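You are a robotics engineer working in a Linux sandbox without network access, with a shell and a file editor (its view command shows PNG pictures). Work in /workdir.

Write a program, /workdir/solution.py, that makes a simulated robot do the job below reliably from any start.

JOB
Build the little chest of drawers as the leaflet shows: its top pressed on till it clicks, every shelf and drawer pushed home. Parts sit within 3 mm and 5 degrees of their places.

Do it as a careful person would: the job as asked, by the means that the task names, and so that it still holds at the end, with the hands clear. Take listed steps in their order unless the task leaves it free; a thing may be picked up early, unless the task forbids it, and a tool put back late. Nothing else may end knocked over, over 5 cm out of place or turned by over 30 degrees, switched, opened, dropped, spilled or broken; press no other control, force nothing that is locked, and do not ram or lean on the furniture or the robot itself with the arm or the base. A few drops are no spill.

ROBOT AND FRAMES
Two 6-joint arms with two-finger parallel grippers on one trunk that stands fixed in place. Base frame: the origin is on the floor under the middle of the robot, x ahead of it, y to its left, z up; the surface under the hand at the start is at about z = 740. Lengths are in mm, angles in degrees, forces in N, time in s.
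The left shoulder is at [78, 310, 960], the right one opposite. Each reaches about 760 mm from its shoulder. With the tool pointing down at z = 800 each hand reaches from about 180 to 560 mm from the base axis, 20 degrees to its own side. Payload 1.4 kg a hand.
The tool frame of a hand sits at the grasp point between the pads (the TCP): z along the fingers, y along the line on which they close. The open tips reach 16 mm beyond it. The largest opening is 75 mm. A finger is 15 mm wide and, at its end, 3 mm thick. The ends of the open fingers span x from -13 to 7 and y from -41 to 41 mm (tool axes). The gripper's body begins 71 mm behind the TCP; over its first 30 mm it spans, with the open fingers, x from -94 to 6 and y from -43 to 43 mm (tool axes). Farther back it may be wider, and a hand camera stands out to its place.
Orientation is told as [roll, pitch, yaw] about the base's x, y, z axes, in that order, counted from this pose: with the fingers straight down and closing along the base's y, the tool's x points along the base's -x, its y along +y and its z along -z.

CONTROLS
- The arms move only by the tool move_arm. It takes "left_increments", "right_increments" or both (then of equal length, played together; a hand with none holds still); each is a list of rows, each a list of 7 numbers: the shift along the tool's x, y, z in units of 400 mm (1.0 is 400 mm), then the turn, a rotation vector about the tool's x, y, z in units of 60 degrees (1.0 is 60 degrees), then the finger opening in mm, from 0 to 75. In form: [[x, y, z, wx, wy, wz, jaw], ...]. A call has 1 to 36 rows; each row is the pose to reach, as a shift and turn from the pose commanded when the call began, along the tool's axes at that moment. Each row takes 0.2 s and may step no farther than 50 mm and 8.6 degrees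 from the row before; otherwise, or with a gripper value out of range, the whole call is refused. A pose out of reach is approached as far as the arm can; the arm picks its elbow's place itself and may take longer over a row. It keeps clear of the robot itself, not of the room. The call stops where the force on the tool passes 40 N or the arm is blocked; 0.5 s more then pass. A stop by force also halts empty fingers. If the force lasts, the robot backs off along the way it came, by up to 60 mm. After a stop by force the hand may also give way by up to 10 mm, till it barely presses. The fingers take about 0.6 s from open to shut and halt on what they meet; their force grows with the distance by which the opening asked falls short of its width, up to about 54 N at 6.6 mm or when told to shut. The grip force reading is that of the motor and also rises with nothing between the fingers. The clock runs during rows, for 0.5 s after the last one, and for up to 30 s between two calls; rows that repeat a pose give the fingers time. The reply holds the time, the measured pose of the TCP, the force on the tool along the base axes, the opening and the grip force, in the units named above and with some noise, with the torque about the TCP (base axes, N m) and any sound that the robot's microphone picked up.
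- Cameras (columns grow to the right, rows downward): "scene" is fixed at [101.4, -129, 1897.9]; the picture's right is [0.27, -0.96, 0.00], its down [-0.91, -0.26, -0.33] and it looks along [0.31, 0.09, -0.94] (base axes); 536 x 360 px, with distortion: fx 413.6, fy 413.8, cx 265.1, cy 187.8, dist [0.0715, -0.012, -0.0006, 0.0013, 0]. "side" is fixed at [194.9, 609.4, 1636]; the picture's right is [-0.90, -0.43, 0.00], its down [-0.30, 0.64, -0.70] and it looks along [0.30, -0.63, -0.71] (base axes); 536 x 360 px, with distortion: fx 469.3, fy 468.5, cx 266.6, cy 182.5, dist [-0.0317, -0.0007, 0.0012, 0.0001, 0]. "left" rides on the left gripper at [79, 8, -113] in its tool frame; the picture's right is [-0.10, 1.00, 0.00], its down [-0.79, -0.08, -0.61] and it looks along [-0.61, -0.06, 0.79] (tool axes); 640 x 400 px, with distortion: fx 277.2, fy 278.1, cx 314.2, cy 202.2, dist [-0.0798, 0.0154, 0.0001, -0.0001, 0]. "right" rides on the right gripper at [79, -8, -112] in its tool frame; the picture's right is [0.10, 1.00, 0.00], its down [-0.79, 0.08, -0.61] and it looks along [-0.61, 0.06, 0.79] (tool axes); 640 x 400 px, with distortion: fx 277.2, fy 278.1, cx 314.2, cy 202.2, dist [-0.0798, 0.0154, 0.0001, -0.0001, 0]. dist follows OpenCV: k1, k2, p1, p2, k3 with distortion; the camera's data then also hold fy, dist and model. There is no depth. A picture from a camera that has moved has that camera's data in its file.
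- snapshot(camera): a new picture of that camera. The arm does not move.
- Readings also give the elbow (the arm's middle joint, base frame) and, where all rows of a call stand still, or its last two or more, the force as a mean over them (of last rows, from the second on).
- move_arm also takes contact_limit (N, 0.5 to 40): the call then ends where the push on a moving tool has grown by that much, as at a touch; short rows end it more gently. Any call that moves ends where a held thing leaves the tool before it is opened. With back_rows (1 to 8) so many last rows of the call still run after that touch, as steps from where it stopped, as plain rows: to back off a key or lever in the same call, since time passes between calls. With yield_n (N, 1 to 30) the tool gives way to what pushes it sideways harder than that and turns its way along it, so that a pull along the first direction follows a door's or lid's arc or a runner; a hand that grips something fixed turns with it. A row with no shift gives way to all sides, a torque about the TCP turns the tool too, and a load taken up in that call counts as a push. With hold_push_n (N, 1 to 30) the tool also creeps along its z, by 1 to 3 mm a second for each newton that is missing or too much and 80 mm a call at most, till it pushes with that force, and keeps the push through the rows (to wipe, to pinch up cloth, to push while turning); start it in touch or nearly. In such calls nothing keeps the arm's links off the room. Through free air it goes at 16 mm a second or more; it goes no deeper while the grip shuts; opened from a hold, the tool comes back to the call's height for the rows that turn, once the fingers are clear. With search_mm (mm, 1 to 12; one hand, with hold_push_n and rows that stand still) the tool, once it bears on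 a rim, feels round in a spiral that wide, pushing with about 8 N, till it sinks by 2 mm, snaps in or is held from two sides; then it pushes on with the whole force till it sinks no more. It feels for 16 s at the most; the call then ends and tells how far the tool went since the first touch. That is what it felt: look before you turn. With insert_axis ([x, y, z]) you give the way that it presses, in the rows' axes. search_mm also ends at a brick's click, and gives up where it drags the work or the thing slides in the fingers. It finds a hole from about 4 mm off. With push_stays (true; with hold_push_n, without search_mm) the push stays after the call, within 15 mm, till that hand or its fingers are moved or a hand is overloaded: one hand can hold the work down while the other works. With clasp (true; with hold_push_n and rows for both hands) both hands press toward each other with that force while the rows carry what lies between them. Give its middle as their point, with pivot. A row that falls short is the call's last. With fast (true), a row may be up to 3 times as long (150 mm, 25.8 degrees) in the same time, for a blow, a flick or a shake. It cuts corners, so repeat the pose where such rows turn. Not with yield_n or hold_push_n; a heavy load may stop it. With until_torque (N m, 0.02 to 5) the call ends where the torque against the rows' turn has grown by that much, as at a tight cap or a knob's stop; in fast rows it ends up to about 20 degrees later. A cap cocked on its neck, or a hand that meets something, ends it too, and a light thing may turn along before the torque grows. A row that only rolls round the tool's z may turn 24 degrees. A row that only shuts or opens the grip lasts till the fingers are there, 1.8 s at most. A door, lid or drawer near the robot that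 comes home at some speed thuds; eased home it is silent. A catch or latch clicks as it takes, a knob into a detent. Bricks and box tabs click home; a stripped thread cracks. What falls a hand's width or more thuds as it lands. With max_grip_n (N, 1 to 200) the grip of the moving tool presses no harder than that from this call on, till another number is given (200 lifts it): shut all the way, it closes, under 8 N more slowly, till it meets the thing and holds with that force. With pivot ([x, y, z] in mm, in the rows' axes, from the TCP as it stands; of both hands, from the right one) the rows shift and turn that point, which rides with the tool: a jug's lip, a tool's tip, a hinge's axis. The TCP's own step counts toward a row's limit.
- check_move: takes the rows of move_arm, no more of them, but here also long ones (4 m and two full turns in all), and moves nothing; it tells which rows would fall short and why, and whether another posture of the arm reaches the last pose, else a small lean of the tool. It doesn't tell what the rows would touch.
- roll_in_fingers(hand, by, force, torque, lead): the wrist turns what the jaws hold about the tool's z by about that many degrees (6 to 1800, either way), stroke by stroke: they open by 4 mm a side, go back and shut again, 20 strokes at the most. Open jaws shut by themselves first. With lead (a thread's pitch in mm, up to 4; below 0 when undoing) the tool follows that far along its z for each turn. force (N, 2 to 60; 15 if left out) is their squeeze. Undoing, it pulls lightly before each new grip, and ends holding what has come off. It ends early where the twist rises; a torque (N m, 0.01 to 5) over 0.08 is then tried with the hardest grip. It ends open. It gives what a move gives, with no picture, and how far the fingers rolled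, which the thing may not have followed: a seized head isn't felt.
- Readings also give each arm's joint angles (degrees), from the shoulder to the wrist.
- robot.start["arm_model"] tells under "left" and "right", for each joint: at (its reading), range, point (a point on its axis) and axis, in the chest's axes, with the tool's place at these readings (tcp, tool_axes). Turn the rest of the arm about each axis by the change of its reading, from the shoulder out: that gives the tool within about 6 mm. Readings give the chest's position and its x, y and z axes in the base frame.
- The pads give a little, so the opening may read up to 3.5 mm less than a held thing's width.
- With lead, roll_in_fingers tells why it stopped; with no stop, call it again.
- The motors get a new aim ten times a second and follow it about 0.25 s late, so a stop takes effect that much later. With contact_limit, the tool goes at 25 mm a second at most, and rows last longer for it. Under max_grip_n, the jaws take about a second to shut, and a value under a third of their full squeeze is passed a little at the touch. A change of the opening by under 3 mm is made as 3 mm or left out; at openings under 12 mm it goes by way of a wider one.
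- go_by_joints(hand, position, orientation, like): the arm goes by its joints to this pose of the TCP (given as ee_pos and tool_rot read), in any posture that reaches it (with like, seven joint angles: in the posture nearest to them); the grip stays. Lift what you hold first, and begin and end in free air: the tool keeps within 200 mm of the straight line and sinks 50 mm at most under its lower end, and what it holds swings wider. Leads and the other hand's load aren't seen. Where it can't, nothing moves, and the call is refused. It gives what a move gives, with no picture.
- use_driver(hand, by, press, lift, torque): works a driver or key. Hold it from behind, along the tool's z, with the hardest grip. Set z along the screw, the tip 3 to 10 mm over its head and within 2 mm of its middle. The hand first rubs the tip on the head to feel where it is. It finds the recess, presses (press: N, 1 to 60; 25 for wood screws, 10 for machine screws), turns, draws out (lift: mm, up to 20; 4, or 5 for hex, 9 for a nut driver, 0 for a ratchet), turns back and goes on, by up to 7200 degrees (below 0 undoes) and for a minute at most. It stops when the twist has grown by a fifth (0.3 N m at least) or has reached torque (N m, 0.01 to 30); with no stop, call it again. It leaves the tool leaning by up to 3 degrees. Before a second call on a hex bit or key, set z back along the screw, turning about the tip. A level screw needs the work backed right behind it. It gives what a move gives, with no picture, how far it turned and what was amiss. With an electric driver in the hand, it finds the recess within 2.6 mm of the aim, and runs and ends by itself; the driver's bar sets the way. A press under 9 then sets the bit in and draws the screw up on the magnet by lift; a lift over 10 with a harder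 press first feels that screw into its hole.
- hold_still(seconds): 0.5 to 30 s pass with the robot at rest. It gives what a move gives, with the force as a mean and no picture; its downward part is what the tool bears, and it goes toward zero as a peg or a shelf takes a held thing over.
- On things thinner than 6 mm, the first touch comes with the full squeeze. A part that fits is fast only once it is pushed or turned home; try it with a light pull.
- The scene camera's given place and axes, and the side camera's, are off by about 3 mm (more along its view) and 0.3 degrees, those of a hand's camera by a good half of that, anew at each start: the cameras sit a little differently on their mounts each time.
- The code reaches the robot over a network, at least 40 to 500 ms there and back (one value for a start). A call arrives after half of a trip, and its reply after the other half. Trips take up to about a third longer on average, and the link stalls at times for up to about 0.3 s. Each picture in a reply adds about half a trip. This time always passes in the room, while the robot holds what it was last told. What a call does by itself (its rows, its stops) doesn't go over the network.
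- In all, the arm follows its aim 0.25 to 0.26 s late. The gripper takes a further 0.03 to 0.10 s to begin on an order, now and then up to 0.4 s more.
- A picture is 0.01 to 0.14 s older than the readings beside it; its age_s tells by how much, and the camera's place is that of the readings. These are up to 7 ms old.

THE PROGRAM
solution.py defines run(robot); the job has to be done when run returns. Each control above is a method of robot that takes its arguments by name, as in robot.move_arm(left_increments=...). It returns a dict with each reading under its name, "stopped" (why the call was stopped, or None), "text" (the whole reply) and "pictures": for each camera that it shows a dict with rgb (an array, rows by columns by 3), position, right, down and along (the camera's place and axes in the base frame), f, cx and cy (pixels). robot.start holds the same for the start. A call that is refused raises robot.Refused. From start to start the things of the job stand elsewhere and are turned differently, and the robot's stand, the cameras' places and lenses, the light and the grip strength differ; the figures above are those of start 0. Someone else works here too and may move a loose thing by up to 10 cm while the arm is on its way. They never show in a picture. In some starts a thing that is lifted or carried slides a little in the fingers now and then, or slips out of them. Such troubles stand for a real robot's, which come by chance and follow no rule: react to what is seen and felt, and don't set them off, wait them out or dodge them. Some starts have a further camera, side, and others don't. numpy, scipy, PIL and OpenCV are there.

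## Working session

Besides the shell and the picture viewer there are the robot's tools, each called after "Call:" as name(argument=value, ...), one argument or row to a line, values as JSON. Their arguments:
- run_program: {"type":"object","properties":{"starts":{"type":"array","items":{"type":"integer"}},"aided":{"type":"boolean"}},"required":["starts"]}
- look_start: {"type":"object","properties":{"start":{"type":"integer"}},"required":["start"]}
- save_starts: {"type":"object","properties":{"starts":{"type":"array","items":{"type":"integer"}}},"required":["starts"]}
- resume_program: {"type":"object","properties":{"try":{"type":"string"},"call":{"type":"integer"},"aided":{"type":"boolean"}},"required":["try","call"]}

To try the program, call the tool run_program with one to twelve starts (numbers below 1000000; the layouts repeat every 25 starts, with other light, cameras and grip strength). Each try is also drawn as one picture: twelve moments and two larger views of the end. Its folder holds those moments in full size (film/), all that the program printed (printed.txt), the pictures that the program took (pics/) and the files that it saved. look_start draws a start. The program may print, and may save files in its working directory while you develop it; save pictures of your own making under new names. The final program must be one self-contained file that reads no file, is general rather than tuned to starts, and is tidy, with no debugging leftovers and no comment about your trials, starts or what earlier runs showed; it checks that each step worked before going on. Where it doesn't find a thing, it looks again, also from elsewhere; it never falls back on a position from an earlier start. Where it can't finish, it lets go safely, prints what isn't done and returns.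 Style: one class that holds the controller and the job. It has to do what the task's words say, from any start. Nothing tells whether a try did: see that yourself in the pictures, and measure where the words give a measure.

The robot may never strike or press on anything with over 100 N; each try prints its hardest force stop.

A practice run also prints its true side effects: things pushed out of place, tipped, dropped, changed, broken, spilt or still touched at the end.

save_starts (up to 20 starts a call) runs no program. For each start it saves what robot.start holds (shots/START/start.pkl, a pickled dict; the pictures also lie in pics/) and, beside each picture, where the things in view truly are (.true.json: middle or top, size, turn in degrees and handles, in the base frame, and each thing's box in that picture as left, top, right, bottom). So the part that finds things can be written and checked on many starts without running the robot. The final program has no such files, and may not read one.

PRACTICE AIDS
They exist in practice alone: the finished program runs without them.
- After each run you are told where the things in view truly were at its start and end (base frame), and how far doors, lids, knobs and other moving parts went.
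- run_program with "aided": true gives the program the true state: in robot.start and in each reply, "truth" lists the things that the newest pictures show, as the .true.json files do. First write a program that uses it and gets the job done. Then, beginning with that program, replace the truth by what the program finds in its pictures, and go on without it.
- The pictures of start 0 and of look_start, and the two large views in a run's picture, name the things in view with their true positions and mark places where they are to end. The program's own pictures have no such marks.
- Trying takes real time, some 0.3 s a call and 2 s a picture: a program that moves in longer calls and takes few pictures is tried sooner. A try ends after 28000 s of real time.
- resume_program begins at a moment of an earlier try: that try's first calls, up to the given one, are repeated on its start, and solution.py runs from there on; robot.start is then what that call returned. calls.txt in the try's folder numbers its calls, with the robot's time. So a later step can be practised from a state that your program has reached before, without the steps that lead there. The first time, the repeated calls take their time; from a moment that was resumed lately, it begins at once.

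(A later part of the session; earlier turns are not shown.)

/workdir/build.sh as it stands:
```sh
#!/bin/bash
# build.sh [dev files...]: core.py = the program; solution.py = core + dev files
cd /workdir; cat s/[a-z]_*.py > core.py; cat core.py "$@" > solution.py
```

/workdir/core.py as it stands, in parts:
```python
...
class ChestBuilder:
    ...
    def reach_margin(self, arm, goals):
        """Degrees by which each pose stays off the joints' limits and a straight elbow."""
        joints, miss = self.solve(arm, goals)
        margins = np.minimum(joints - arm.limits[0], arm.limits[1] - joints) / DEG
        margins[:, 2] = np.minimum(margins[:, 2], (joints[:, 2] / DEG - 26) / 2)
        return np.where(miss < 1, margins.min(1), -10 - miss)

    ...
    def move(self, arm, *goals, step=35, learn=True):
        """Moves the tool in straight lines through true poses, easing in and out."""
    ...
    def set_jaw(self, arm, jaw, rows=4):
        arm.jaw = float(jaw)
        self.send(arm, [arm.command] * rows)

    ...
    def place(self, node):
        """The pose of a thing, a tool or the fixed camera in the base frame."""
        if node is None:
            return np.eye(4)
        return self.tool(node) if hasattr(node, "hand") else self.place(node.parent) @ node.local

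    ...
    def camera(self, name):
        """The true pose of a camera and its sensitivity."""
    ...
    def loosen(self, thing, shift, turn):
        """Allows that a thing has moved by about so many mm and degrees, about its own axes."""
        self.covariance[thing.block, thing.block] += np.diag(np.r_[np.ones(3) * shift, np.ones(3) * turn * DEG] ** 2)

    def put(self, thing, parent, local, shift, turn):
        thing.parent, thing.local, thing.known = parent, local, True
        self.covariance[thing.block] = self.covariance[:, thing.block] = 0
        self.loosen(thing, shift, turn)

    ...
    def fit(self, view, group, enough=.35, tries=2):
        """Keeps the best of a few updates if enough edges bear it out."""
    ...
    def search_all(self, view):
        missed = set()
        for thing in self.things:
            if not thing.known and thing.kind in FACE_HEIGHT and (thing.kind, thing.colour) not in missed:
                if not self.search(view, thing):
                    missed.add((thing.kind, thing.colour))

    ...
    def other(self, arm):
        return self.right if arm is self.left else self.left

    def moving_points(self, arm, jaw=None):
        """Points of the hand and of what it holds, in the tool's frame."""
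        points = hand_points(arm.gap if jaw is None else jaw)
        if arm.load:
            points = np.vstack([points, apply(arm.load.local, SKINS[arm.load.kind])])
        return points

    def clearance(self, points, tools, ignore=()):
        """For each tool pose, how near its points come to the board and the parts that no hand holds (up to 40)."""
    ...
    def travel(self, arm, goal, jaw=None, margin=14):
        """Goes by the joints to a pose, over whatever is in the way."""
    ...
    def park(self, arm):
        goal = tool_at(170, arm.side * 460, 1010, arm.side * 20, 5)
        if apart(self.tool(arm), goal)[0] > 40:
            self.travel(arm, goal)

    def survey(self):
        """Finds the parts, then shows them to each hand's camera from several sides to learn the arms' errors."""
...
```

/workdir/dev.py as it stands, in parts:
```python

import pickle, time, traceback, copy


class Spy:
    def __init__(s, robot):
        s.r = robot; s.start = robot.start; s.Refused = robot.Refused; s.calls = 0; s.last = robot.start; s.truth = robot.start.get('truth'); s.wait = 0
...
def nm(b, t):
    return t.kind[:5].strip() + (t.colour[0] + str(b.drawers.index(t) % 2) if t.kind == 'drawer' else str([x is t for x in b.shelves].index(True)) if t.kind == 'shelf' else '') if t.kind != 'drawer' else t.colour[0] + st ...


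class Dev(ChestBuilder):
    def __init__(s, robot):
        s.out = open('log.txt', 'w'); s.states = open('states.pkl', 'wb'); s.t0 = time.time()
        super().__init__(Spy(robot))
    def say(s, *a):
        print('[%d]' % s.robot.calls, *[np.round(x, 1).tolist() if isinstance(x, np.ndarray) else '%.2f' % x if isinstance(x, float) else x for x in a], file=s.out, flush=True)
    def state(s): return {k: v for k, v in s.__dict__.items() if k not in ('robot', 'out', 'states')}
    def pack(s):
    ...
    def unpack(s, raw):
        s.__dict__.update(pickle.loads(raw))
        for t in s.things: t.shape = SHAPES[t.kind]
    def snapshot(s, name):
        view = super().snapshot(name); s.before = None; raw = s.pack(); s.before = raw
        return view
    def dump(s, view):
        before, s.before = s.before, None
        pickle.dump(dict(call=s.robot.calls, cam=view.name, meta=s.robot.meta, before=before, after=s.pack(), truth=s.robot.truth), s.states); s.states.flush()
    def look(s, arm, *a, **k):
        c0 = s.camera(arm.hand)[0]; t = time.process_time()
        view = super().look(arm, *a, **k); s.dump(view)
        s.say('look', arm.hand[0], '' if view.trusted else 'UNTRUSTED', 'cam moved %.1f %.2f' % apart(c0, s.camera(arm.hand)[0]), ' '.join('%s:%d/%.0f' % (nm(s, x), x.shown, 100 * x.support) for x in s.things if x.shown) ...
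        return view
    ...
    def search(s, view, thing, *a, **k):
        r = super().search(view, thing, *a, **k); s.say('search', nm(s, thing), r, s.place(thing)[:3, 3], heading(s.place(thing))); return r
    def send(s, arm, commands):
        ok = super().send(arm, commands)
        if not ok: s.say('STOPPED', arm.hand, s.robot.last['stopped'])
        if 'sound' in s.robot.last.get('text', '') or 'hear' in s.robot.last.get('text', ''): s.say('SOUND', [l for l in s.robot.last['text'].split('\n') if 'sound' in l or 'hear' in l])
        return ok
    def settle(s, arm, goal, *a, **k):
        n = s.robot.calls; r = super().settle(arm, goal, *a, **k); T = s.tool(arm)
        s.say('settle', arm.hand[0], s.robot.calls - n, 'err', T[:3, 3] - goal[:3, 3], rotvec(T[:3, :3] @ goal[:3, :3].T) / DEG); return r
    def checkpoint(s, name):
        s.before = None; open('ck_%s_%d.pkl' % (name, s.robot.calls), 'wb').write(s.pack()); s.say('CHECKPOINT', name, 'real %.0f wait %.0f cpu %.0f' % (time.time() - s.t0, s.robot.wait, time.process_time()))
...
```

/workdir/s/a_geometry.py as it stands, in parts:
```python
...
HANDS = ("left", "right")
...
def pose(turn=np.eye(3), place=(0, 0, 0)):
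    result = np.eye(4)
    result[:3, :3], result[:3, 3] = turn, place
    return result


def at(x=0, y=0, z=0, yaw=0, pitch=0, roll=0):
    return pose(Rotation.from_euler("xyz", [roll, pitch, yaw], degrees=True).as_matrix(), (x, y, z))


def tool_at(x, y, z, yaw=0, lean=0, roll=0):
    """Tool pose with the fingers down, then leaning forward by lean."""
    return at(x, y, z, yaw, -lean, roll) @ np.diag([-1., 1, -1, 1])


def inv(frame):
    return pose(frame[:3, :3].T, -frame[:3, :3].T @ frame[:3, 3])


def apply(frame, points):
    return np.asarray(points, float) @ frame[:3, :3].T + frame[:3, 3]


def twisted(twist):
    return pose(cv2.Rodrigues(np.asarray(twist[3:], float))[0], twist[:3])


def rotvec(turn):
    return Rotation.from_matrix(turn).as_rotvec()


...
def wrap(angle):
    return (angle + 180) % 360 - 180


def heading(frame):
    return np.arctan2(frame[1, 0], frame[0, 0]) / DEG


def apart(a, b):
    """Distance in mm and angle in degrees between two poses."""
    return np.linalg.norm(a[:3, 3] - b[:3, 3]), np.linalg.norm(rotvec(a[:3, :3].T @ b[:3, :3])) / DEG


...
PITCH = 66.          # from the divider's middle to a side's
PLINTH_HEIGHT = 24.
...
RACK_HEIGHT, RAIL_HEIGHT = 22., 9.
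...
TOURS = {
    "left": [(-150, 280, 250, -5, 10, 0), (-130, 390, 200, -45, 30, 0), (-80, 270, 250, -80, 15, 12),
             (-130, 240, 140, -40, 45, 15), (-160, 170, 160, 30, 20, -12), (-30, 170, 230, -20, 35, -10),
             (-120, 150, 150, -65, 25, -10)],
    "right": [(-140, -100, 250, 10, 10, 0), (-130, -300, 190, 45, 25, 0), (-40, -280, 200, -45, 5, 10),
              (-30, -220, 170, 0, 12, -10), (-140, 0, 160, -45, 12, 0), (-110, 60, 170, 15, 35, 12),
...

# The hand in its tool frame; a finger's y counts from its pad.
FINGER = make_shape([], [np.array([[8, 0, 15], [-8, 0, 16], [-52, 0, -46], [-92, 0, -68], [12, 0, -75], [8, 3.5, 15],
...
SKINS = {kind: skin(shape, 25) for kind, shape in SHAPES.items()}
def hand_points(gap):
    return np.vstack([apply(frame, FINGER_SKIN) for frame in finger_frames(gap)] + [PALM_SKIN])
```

View /workdir/tmp/a.png

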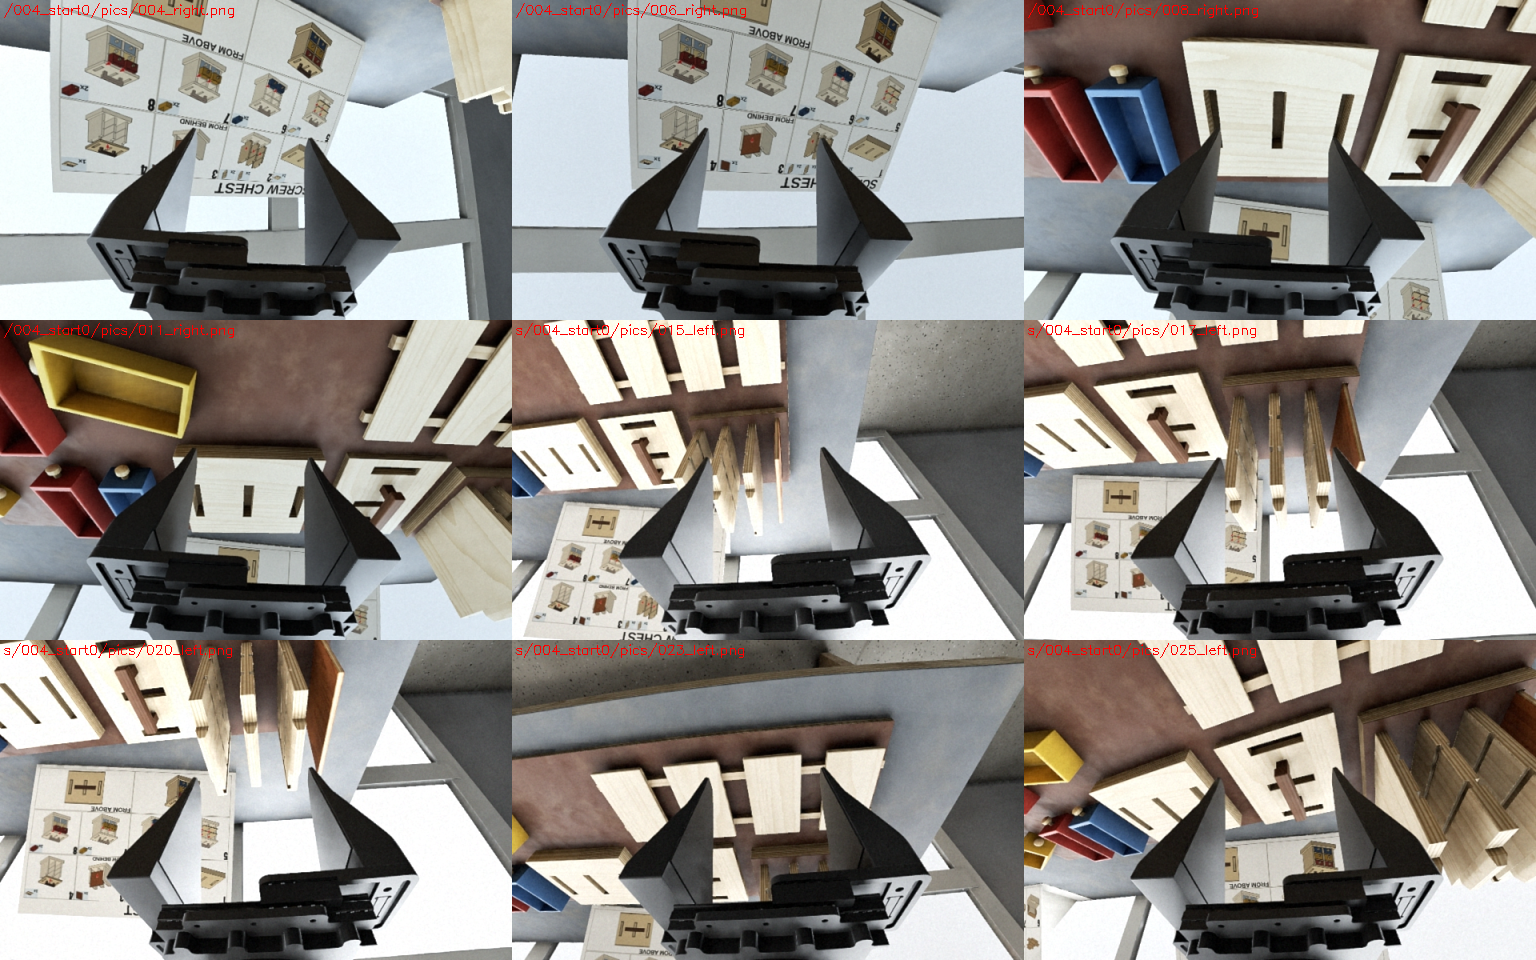

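```bash
cd /workdir && cat fitk.py; python fitk.py 2>&1 | tail -30; python - <<'E'
import pickle,numpy as np
d=pickle.load(open('shots/0/start.pkl','rb'))
for h in('left','right'): print(h,{k:np.round(v,2).tolist() for k,v in d['arm_model'][h].items()})
print(d['text'][:1500])
E
```

```text
from geo import *
from fitarm import grav
st=pickle.load(open('shots/0/start.pkl','rb'))
for run in ('007_start75','007_start100'):
  log=[d for d in pickle.load(open(f'runs/{run}/log.pkl','rb')) if 'pic' not in d]
  for h in('left','right'):
    K=Kin(st,h); E=[];Tq=[];G_=[];Q=[]; prev=None; DQ=[]
    for s in log:
        M=pose(tool_R(*s[h+'_tool_rot']),s[h+'_ee_pos']); q,_=K.ik(M,np.radians(s[h+'_joint angles'])[[0,1,3,4,5,6]]); qc,_=K.ik(s['cmd'][h],q)
        if prev is not None and np.abs(qc-prev).max()>1e-3 and np.abs(qc-q).max()<.05 and not s['stopped']:
            T,J=K.jac(q); E.append(qc-q); Tq.append(J.T@np.r_[np.array(s[h+'_ft_force'])/1000,s[h+'_ft_torque']]); G_.append(grav(K,q)); Q.append(q); DQ.append(qc-prev)
        prev=qc
    E,Tq,G_,Q,DQ=map(np.array,(E,Tq,G_,Q,DQ)); print(run,h,len(E))
    for j in range(6):
        A=np.c_[E[:,j],np.ones(len(E)),G_[:,j]]; x=np.linalg.lstsq(A,Tq[:,j],rcond=None)[0]; r=Tq[:,j]-A@x
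        k=np.abs(DQ[:,j])>np.radians(2.2); s=np.sign(DQ[k,j]); B=np.c_[s,np.ones(k.sum()),G_[k,j],s*np.abs(G_[k,j])]; y=np.linalg.lstsq(B,np.degrees(E[k,j]),rcond=None)[0]
        print('  j%d K,b,g'%(j+1),x,'res %.3f Nm'%r.std(),'| lag = s*%.2f + %.2f + %.3f tau + s*%.3f|tau|'%tuple(y),'res %.3f deg'%(np.degrees(E[k,j])-B@y).std(),k.sum(),'tau',G_[:,j].mean().round(2),G_[:,j].std().round(2))
007_start75 left 103
  j1 K,b,g [-44.41  -0.04   0.  ] res 0.376 Nm | lag = s*0.24 + -0.01 + 0.000 tau + s*0.000|tau| res 0.206 deg 27 tau 0.0 0.0
  j2 K,b,g [ 0.67 -0.63  0.14] res 0.830 Nm | lag = s*0.38 + -0.34 + 0.077 tau + s*0.021|tau| res 0.352 deg 56 tau 6.53 1.88
  j3 K,b,g [-114.17    3.46   -0.56] res 1.042 Nm | lag = s*0.87 + -1.04 + 0.154 tau + s*-0.049|tau| res 0.394 deg 86 tau 5.68 0.3
  j4 K,b,g [45.56  1.37 -1.29] res 0.883 Nm | lag = s*0.34 + 0.09 + -0.068 tau + s*0.261|tau| res 0.383 deg 77 tau 0.74 0.26
  j5 K,b,g [ 0.54  0.01 -0.08] res 0.145 Nm | lag = s*0.44 + 0.10 + 0.145 tau + s*1.101|tau| res 0.265 deg 38 tau 0.05 0.13
  j6 K,b,g [-14.86   0.02  96.02] res 0.127 Nm | lag = s*0.41 + 0.09 + 363.613 tau + s*43.466|tau| res 0.208 deg 35 tau -0.0 0.0
007_start75 right 96
  j1 K,b,g [-54.43   0.04   0.  ] res 0.494 Nm | lag = s*0.25 + -0.01 + 0.000 tau + s*0.000|tau| res 0.177 deg 33 tau 0.0 0.0
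  j2 K,b,g [-3.98 -0.47  0.1 ] res 0.817 Nm | lag = s*-0.00 + 0.17 + -0.022 tau + s*0.088|tau| res 0.363 deg 57 tau 6.3 1.98
  j3 K,b,g [-96.69  -3.18   0.57] res 1.301 Nm | lag = s*1.09 + -0.91 + 0.127 tau + s*-0.081|tau| res 0.328 deg 73 tau 5.64 0.25
  j4 K,b,g [18.92  0.38 -0.21] res 1.145 Nm | lag = s*0.52 + 0.02 + 0.107 tau + s*-0.030|tau| res 0.406 deg 77 tau 0.74 0.23
  j5 K,b,g [ 2.03 -0.04 -0.05] res 0.211 Nm | lag = s*0.36 + -0.07 + 0.300 tau + s*0.868|tau| res 0.236 deg 33 tau 0.0 0.17
  j6 K,b,g [  -8.2     0.06 -204.34] res 0.148 Nm | lag = s*0.28 + -0.11 + 311.128 tau + s*275.721|tau| res 0.276 deg 44 tau 0.0 0.0
007_start100 left 103
  j1 K,b,g [-42.04  -0.07   0.  ] res 0.459 Nm | lag = s*0.28 + -0.12 + 0.000 tau + s*0.000|tau| res 0.327 deg 27 tau 0.0 0.0
  j2 K,b,g [ 2.19 -0.55  0.14] res 0.838 Nm | lag = s*0.36 + -0.20 + 0.052 tau + s*0.027|tau| res 0.419 deg 56 tau 6.53 1.88
  j3 K,b,g [-120.48    4.7    -0.78] res 1.114 Nm | lag = s*-0.68 + 0.38 + -0.114 tau + s*0.219|tau| res 0.453 deg 86 tau 5.68 0.3
  j4 K,b,g [52.83  1.33 -1.24] res 0.994 Nm | lag = s*0.41 + 0.31 + -0.282 tau + s*0.057|tau| res 0.437 deg 77 tau 0.74 0.25
  j5 K,b,g [ 3.22  0.01 -0.02] res 0.168 Nm | lag = s*0.48 + -0.06 + 0.278 tau + s*0.825|tau| res 0.323 deg 38 tau 0.04 0.13
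  j6 K,b,g [-14.18   0.02 103.11] res 0.151 Nm | lag = s*0.20 + -0.01 + 99.136 tau + s*609.865|tau| res 0.295 deg 35 tau -0.0 0.0
007_start100 right 96
  j1 K,b,g [-31.34   0.12   0.  ] res 0.492 Nm | lag = s*0.20 + 0.10 + 0.000 tau + s*0.000|tau| res 0.416 deg 33 tau 0.0 0.0
  j2 K,b,g [-3.97 -0.44  0.11] res 0.819 Nm | lag = s*0.27 + 0.17 + -0.024 tau + s*0.063|tau| res 0.507 deg 57 tau 6.3 1.97
  j3 K,b,g [-77.29  -3.2    0.63] res 1.286 Nm | lag = s*1.20 + -0.42 + 0.055 tau + s*-0.110|tau| res 0.660 deg 73 tau 5.64 0.25
  j4 K,b,g [23.17  0.33 -0.02] res 1.083 Nm | lag = s*0.72 + -0.06 + 0.148 tau + s*-0.356|tau| res 0.500 deg 77 tau 0.74 0.23
  j5 K,b,g [ 2.58 -0.03  0.1 ] res 0.202 Nm | lag = s*0.51 + -0.00 + 0.417 tau + s*0.278|tau| res 0.213 deg 33 tau 0.0 0.17
  j6 K,b,g [ -6.39  -0.   139.25] res 0.156 Nm | lag = s*0.17 + 0.28 + -977.007 tau + s*760.581|tau| res 0.300 deg 44 tau 0.0 0.0Traceback (most recent call last):
  File "<stdin>", line 3, in <module>
    return _wrapfunc(a, 'round', decimals=decimals, out=out)
    return _wrapit(obj, method, *args, **kwds)
    result = getattr(arr, method)(*args, **kwds)
numpy._core._exceptions._UFuncOutputCastingError: Cannot cast ufunc 'multiply' output from dtype('float64') to dtype('bool') with casting rule 'same_kind'
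```

```bash
cd /workdir && cat > s/f_hands.py <<'E'
    # ------------------------------------------------------------ taking and leaving

    def locate(self, thing):
        """Looks for a lost thing with the fixed camera, then with the hands' cameras from several sides."""
        free = [arm for arm in self.arms if not arm.load]
        if not thing.known:
            for arm in free:
                self.park(arm)
            view = self.snapshot("scene")
            self.fit(view, [other for other in self.things if other.known])
            self.search_all(view)
        for arm in free[::-1]:
            for spot in TOURS[arm.hand]:
                goal = self.board.local @ tool_at(*spot)
                if not thing.known and self.merit(arm, [goal], self.moving_points(arm), 25)[0] > 3:
                    self.travel(arm, goal, margin=30)
                    self.search_all(self.look(arm))
        if not thing.known:
            raise RuntimeError(f"the {thing.kind} is not to be found")

    def merit(self, arm, tools, points, room=6, ignore=()):
        """Up to 15: how easily the arm reaches each pose while these points of the tool keep their room."""
        tools = np.array(tools)
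        return np.minimum(np.minimum(self.reach_margin(arm, tools), 15),
                          15 * self.clearance(points, tools, ignore) / room)

    def best_grip(self, arm, thing, grips, opening, targets=()):
        """The first of the best grips that serve both for taking a thing and for its targets, and its merit."""
        grips, here = np.array(grips), self.place(thing)
        merits = np.minimum(*[self.merit(arm, here @ grips @ at(z=-back), hand_points(opening), 4, [thing])
                              for back in (0, 45)])
        for target in targets:
            merits = np.minimum(merits, self.reach_margin(arm, target @ grips))
        return grips[merits.argmax()], merits.max()

    def confirm(self, arm, thing):
        """Looks whether a thing is still where it was; if not, looks for it in the same picture."""
        before = self.place(thing)
        view = self.look(arm)
        if not thing.known:
            self.search(view, thing)
        return thing.known and max(apart(before, self.place(thing))) < 8

    def grasp(self, arm, thing, grips, opening, width, targets=()):
        """Closes the fingers on a thing. Grips are tool poses in its frame."""
        for _ in range(6):
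            self.locate(thing)
            grip, _ = self.best_grip(arm, thing, grips, opening, targets)
            self.travel(arm, self.place(thing) @ grip @ at(z=-60), opening)
            if not self.confirm(arm, thing):
                continue
            self.settle(arm, self.place(thing) @ grip @ at(z=-32), 2.5)
            if self.confirm(arm, thing):
                self.settle(arm, self.place(thing) @ grip, 1.8, step=12)
                self.set_jaw(arm, 0, 6)
                if abs(arm.gap + 1 - width) < 3.5:
                    return self.attach(arm, thing, grip)
                self.set_jaw(arm, opening)
                self.loosen(thing, (3, 3, .5), (.5, .5, 3))
            self.move(arm, self.tool(arm) @ at(z=-60))
        raise RuntimeError(f"the {thing.kind} could not be grasped")

    def attach(self, arm, thing, grip):
        """Notes that the pads have squared and centred a thing."""
        error = inv(grip) @ inv(self.place(thing)) @ self.tool(arm)
        error = twisted(np.r_[error[:3, 3], rotvec(error[:3, :3])] * (1, 0, 1, 0, 1, 0))
        self.put(thing, arm, inv(grip @ error), 1.2, 1)
        arm.load = thing

    def carry(self, arm, *frames, **manner):
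        """Moves the held thing in straight lines through these poses."""
        return self.move(arm, *[frame @ inv(arm.load.local) for frame in frames], **manner)

    def release(self, arm, opening, parent=None, back=50):
        thing = arm.load
        self.send(arm, [arm.joints] * 2)
        self.put(thing, parent, inv(self.place(parent)) @ self.place(thing), 1.5, 1.5)
        arm.load = None
        self.set_jaw(arm, opening)
        self.move(arm, self.tool(arm) @ at(z=-back), step=20)

    def set_down(self, arm, frame, opening):
        self.travel(arm, at(z=25) @ frame @ inv(arm.load.local))
        self.look(arm)
        self.settle(arm, at(z=6) @ frame @ inv(arm.load.local), 2.5)
        self.carry(arm, at(z=-3) @ frame, step=5, learn=False)
        self.release(arm, opening)
        self.look(arm)

    def offset(self, thing, seat, point=(0, 0, 0)):
        """How far a point of a thing is from its place, along the axes of its seat in the chest."""
        return apply(inv(self.place(self.plinth) @ seat) @ self.place(thing), point) - point

    def align(self, arm, seat, point, within, tries=6):
        """Brings a point of the held thing to its place at a seat, going by the hand's camera."""
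        for _ in range(tries):
            self.look(arm)
            if np.linalg.norm(self.offset(arm.load, seat, point) / within) < 1:
                return True
            goal = self.place(self.plinth) @ seat @ inv(arm.load.local)
            self.settle(arm, goal, np.min(within), apply(arm.load.local, point), 3)
        return False

E
cat > s/g_job.py <<'E'
    # ------------------------------------------------------------ the job

    def stash_top(self):
        """Lays the top on the shelves, which makes room for the chest."""
        spot = self.board.local @ at(-90, 271, RAIL_HEIGHT + 6, -90)
        if abs(wrap(heading(self.top.local) + 90)) > 90:
            self.put(self.top, None, self.top.local @ at(yaw=180), 1, 1)
        self.grasp(self.left, self.top, TOP_GRIPS, 40, 14, [spot])
        self.carry(self.left, at(z=40) @ self.place(self.top))
        self.set_down(self.left, spot, 40)

    def choose_site(self):
        """A place for the chest that is clear of the other parts and that both arms can work at."""
        sites = np.array([self.board.local @ at(u, v, 0, yaw)
                          for yaw in (-45, -40, -50, -35) for u in (88, 76) for v in range(150, -40, -10)])
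        rim = SKINS["plinth"][SKINS["plinth"][:, 2] == PLINTH_HEIGHT]
        merits = 1.5 * self.clearance(rim, sites, [self.plinth])
        for hand, poses in WORK_POSES.items():
            for tool in poses:
                merits = np.minimum(merits, self.reach_margin(self.arms[HANDS.index(hand)], sites @ tool))
        return sites[merits.argmax()]

    def place_plinth(self):
        arm, plinth = self.right, self.plinth
        site = self.choose_site()
        for _ in range(4):
            self.locate(plinth)
            if abs(wrap(heading(plinth.local) - heading(site))) > 90:
                self.put(plinth, None, plinth.local @ at(yaw=180), 1, 1)
            distance, angle = apart(plinth.local, site)
            if distance < 10 and angle < 4:
                return
            self.grasp(arm, plinth, PLINTH_GRIPS, 60, 53, [site])
            shifted = pose(self.place(plinth)[:3, :3], site[:3, 3])
            self.carry(arm, at(z=5) @ self.place(plinth), at(z=5) @ shifted, at(z=5) @ site, step=20, learn=False)
            self.carry(arm, at(z=-3) @ site, learn=False)
            self.release(arm, 58)
            self.loosen(plinth, (2, 2, 0), (0, 0, 2))
            self.look(arm)

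    def stand_upright(self, upright, y):
        arm, seat = self.left, at(0, y, PLINTH_HEIGHT)
        self.grasp(arm, upright, UPRIGHT_GRIPS, 34, 12, [self.place(self.plinth) @ seat])
        self.carry(arm, at(z=36) @ self.place(upright), step=12, learn=False)
        self.look(arm)
        self.travel(arm, self.place(self.plinth) @ at(z=40) @ seat @ inv(upright.local))
        self.align(arm, at(z=25) @ seat, (0, 0, -20), (1.5, 1.2, 3))
        self.carry(arm, self.place(self.plinth) @ at(z=-6) @ seat, step=5, learn=False)
        self.loosen(upright, 1, 1)
        self.loosen(self.plinth, (1, 1, 0), (0, 0, .5))
        self.look(arm)
        self.say(self.offset(upright, seat), self.offset(upright, seat, (0, 0, 131)))
        self.release(arm, 34, self.plinth)
        self.look(arm)
        self.say(self.offset(upright, seat), self.offset(upright, seat, (0, 0, 131)))
E
python - <<'E'
p='/workdir/s/a_geometry.py'; t=open(p).read()
t=t.replace('''# The hand in its tool frame;''','''# Tool poses in the frames of the parts, the better ones first.
TOP_GRIPS = [tool_at(0, 0, 39, yaw, lean) for lean in (35, 25, 45, 15, 0) for yaw in (90, -90)]
PLINTH_GRIPS = [tool_at(0, y, PLINTH_HEIGHT + 3, yaw, lean) for lean in (10, 0, 20) for y in (-33, 33) for yaw in (0, 180)]
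UPRIGHT_GRIPS = [tool_at(-46, 0, 70, 0, lean) for lean in (50, 45, 55)]
WORK_POSES = {
    "left": [*[tool_at(-46, y, z, 0, 50) for y in (-66, 66) for z in (94, 134)],
             *[tool_at(-72, y, z, 0, 60) for y in (-33, 33) for z in (67, 114)],
             *[tool_at(x, y, z, 0, 35) for x in (-105, -190) for y in (-33, 33) for z in (52, 144)]],
    "right": [tool_at(61, -35, 287, 90, 55), tool_at(0, 0, 217, 90, 45)],
}

# The hand in its tool frame;''')
open(p,'w').write(t)
p='/workdir/dev.py'; t=open(p).read()
t=t.replace('''        super().__init__(Spy(robot))
''','''        s.moves = open('moves.pkl', 'wb')
        if RESUME:
            s.robot = Spy(robot); s.unpack(open(RESUME, 'rb').read()); s.robot.calls = int(RESUME.split('_')[-1][:-4])
        else: super().__init__(Spy(robot))
''').replace("('robot', 'out', 'states')","('robot', 'out', 'states', 'moves')").replace('''        ok = super().send(arm, commands)
''','''        ok = super().send(arm, commands); L = s.robot.last
        pickle.dump(dict(call=s.robot.calls, hand=arm.hand, cmd=np.array(commands[-1]), q=arm.joints, f=L[arm.hand + '_ft_force'], t=L[arm.hand + '_ft_torque'], gap=arm.gap, grip=L[arm.hand + '_grip_force'], text=L['text']), s.moves); s.moves.flush()
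''').replace('''    def checkpoint(''','''    def set_jaw(s, arm, jaw, *a, **k):
        super().set_jaw(arm, jaw, *a, **k); s.say('jaw', arm.hand[0], jaw, arm.gap, s.robot.last[arm.hand + '_grip_force'])
    def best_grip(s, arm, thing, *a, **k):
        g, m = super().best_grip(arm, thing, *a, **k); s.say('grip', arm.hand[0], nm(s, thing), g[:3, 3], g[:3, 2], float(m)); return g, m
    def offset(s, thing, seat, point=(0, 0, 0)):
        r = super().offset(thing, seat, point); s.say('  offset', nm(s, thing), point, r); return r
    def checkpoint(''').replace("import pickle, time, traceback, copy\n","import pickle, time, traceback, copy\nRESUME = None\n")
open(p,'w').write(t)
E
cat > x.py <<'E'
def script(b):
    b.survey(); b.checkpoint('survey')
    b.stash_top(); b.checkpoint('stash')
    b.place_plinth(); b.checkpoint('plinth')
    b.park(b.right)
    for u,y in zip(b.uprights,(-PITCH,0,PITCH)):
        b.stand_upright(u,y); b.checkpoint('up')
E
./build.sh dev.py x.py; python -c "import solution"
```

```text
(no output)
```

Call:
run_program(
  starts=[0,1,6],
  aided=true,
)

```text
start 0: the program ran to its end; ended at 94 s after 35 calls; force stops 0; side effects: none; picture: runs/010_start0/film.png
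truly, at the start (base frame, mm): chest side middle [556.0, 228.0, 833.0], turned -90.0 degrees; chest divider middle [550.0, 184.0, 833.0], turned -90.0 degrees; chest side middle [556.0, 140.0, 833.0], turned -90.0 degrees; chest back panel middle [550.0, 267.0, 820.0], turned 0.0 degrees; chest shelf middle [375.0, 250.0, 761.0], turned -90.0 degrees; chest shelf middle [375.0, 164.0, 761.0], turned -90.0 degrees; chest shelf middle [375.0, 78.0, 761.0], turned -90.0 degrees; chest shelf middle [375.0, -8.0, 761.0], turned -90.0 degrees; blue screw drawer middle [439.0, -551.0, 768.0], turned 160.0 degrees; blue screw drawer middle [542.0, -310.0, 768.0], turned -90.0 degrees; yellow screw drawer middle [381.0, -281.0, 768.0], turned -16.0 degrees; yellow screw drawer middle [552.0, -557.0, 768.0], turned -156.0 degrees; red screw drawer middle [543.0, -395.0, 768.0], turned -90.0 degrees; red screw drawer middle [383.0, -395.0, 768.0], turned -90.0 degrees; chest top middle [545.0, 27.0, 771.0], turned 0.0 degrees; hinge box middle [360.0, -785.0, 748.0], turned -6.0 degrees
truly, at the end (base frame, mm): chest side middle [556.0, 228.0, 833.0], turned -90.0 degrees; chest divider middle [550.0, 184.0, 833.0], turned -90.0 degrees; chest side middle [556.0, 140.0, 833.0], turned -90.0 degrees; chest back panel middle [550.0, 267.0, 820.0], turned 0.0 degrees; chest shelf middle [375.0, 250.0, 761.0], turned -90.0 degrees; chest shelf middle [375.0, 164.0, 761.0], turned -90.0 degrees; chest shelf middle [375.0, 78.0, 761.0], turned -90.0 degrees; chest shelf middle [375.0, -8.0, 761.0], turned -90.0 degrees; blue screw drawer middle [439.0, -551.0, 768.0], turned 160.0 degrees; blue screw drawer middle [542.0, -310.0, 768.0], turned -90.0 degrees; yellow screw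 drawer middle [381.0, -281.0, 768.0], turned -16.0 degrees; yellow screw drawer middle [552.0, -557.0, 768.0], turned -156.0 degrees; red screw drawer middle [543.0, -395.0, 768.0], turned -90.0 degrees; red screw drawer middle [383.0, -395.0, 768.0], turned -90.0 degrees; chest top middle [545.0, 27.0, 771.0], turned 0.0 degrees
py", line 1269, in script
    b.stash_top(); b.checkpoint('stash')
    ~~~~~~~~~~~^^
  File "solution.py", line 1131, in stash_top
    self.grasp(self.left, self.top, TOP_GRIPS, 40, 14, [spot])
    ~~~~~~~~~~^^^^^^^^^^^^^^^^^^^^^^^^^^^^^^^^^^^^^^^^^^^^^^^^
  File "solution.py", line 1069, in grasp
    self.travel(arm, self.place(thing) @ grip @ at(z=-60), opening)
    ~~~~~~~~~~~^^^^^^^^^^^^^^^^^^^^^^^^^^^^^^^^^^^^^^^^^^^^^^^^^^^^
  File "solution.py", line 969, in travel
    raise RuntimeError(f"a pose is out of the {arm.hand} arm's reach")
RuntimeError: a pose is out of the left arm's reach

start 1: the program ran to its end; ended at 265 s after 160 calls; force stops 0; side effects: none; picture: runs/010_start1/film.png
truly, at the start (base frame, mm): chest side middle [556.0, 278.0, 833.0], turned -90.0 degrees; chest divider middle [550.0, 234.0, 833.0], turned -90.0 degrees; chest side middle [556.0, 190.0, 833.0], turned -90.0 degrees; chest back panel middle [550.0, 317.0, 820.0], turned 0.0 degrees; chest shelf middle [375.0, 300.0, 761.0], turned -90.0 degrees; chest shelf middle [375.0, 214.0, 761.0], turned -90.0 degrees; chest shelf middle [375.0, 128.0, 761.0], turned -90.0 degrees; chest shelf middle [375.0, 42.0, 761.0], turned -90.0 degrees; blue screw drawer middle [304.0, -359.0, 768.0], turned 165.0 degrees; blue screw drawer middle [542.0, -260.0, 768.0], turned -90.0 degrees; yellow screw drawer middle [373.0,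 -141.0, 768.0], turned -104.0 degrees; yellow screw drawer middle [523.0, -501.0, 768.0], turned 157.0 degrees; red screw drawer middle [568.0, -357.0, 768.0], turned -75.0 degrees; red screw drawer middle [407.0, -281.0, 768.0], turned 175.0 degrees; chest top middle [545.0, 77.0, 771.0], turned 0.0 degrees; chest parts board middle [465.0, -100.0, 755.0], turned -90.0 degrees
truly, at the end (base frame, mm): chest side middle [594.0, -30.0, 831.0], turned -138.0 degrees; chest divider middle [554.0, -78.0, 855.0], turned -138.0 degrees; chest side middle [508.0, -130.0, 855.0], turned -139.0 degrees; chest back panel middle [550.0, 317.0, 820.0], turned 0.0 degrees; chest shelf middle [375.0, 300.0, 761.0], turned -90.0 degrees; chest shelf middle [375.0, 214.0, 761.0], turned -90.0 degrees; chest shelf middle [375.0, 128.0, 761.0], turned -90.0 degrees; chest shelf middle [375.0, 42.0, 761.0], turned -90.0 degrees; blue screw drawer middle [304.0, -359.0, 768.0], turned 165.0 degrees; blue screw drawer middle [543.0, -260.0, 768.0], turned -90.0 degrees; yellow screw drawer middle [373.0, -141.0, 768.0], turned -104.0 degrees; yellow screw drawer middle [523.0, -501.0, 768.0], turned 157.0 degrees; red screw drawer middle [568.0, -357.0, 768.0], turned -75.0 degrees; red screw drawer middle [407.0, -281.0, 768.0], turned 175.0 degrees; chest top middle [376.0, 170.0, 786.0], turned 0.0 degrees; chest parts board middle [465.0, -100.0, 755.0], turned -90.0 degrees

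start 6: the program ran to its end; ended at 235 s after 157 calls; force stops 0; side effects: none; picture: runs/010_start6/film.png
truly, at the start (base frame, mm): chest side middle [556.0, 278.0, 833.0], turned -90.0 degrees; chest divider middle [550.0, 234.0, 833.0], turned -90.0 degrees; chest side middle [556.0, 190.0, 833.0], turned -90.0 degrees; chest back panel middle [550.0, 317.0, 820.0], turned 0.0 degrees; chest shelf middle [375.0, 300.0, 761.0], turned -90.0 degrees; chest shelf middle [375.0, 214.0, 761.0], turned -90.0 degrees; chest shelf middle [375.0, 128.0, 761.0], turned -90.0 degrees; chest shelf middle [375.0, 42.0, 761.0], turned -90.0 degrees; blue screw drawer middle [373.0, -495.0, 768.0], turned -66.0 degrees; blue screw drawer middle [542.0, -260.0, 768.0], turned -90.0 degrees; yellow screw drawer middle [371.0, -150.0, 768.0], turned -80.0 degrees; yellow screw drawer middle [578.0, -454.0, 768.0], turned 125.0 degrees; red screw drawer middle [543.0, -345.0, 768.0], turned -90.0 degrees; red screw drawer middle [390.0, -302.0, 768.0], turned 50.0 degrees; chest top middle [545.0, 77.0, 771.0], turned 0.0 degrees; chest parts board middle [465.0, -100.0, 755.0], turned -90.0 degrees
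truly, at the end (base frame, mm): chest side middle [593.0, -46.0, 835.0], turned -139.0 degrees; chest divider middle [535.0, -79.0, 847.0], turned -139.0 degrees; chest side middle [506.0, -137.0, 855.0], turned -138.0 degrees; chest back panel middle [550.0, 317.0, 820.0], turned 0.0 degrees; chest shelf middle [375.0, 300.0, 761.0], turned -90.0 degrees; chest shelf middle [375.0, 214.0, 761.0], turned -90.0 degrees; chest shelf middle [375.0, 128.0, 761.0], turned -90.0 degrees; chest shelf middle [375.0, 42.0, 761.0], turned -90.0 degrees; blue screw drawer middle [373.0, -495.0, 768.0], turned -66.0 degrees; blue screw drawer middle [543.0, -260.0, 768.0], turned -90.0 degrees; yellow screw drawer middle [371.0, -150.0, 768.0], turned -80.0 degrees; yellow screw drawer middle [578.0, -454.0, 768.0], turned 125.0 degrees; red screw drawer middle [543.0, -345.0, 768.0], turned -90.0 degrees; red screw drawer middle [390.0, -302.0, 768.0], turned 50.0 degrees; chest top middle [376.0, 171.0, 786.0], turned 0.0 degrees; chest parts board middle [465.0, -100.0, 755.0], turned -90.0 degrees
```

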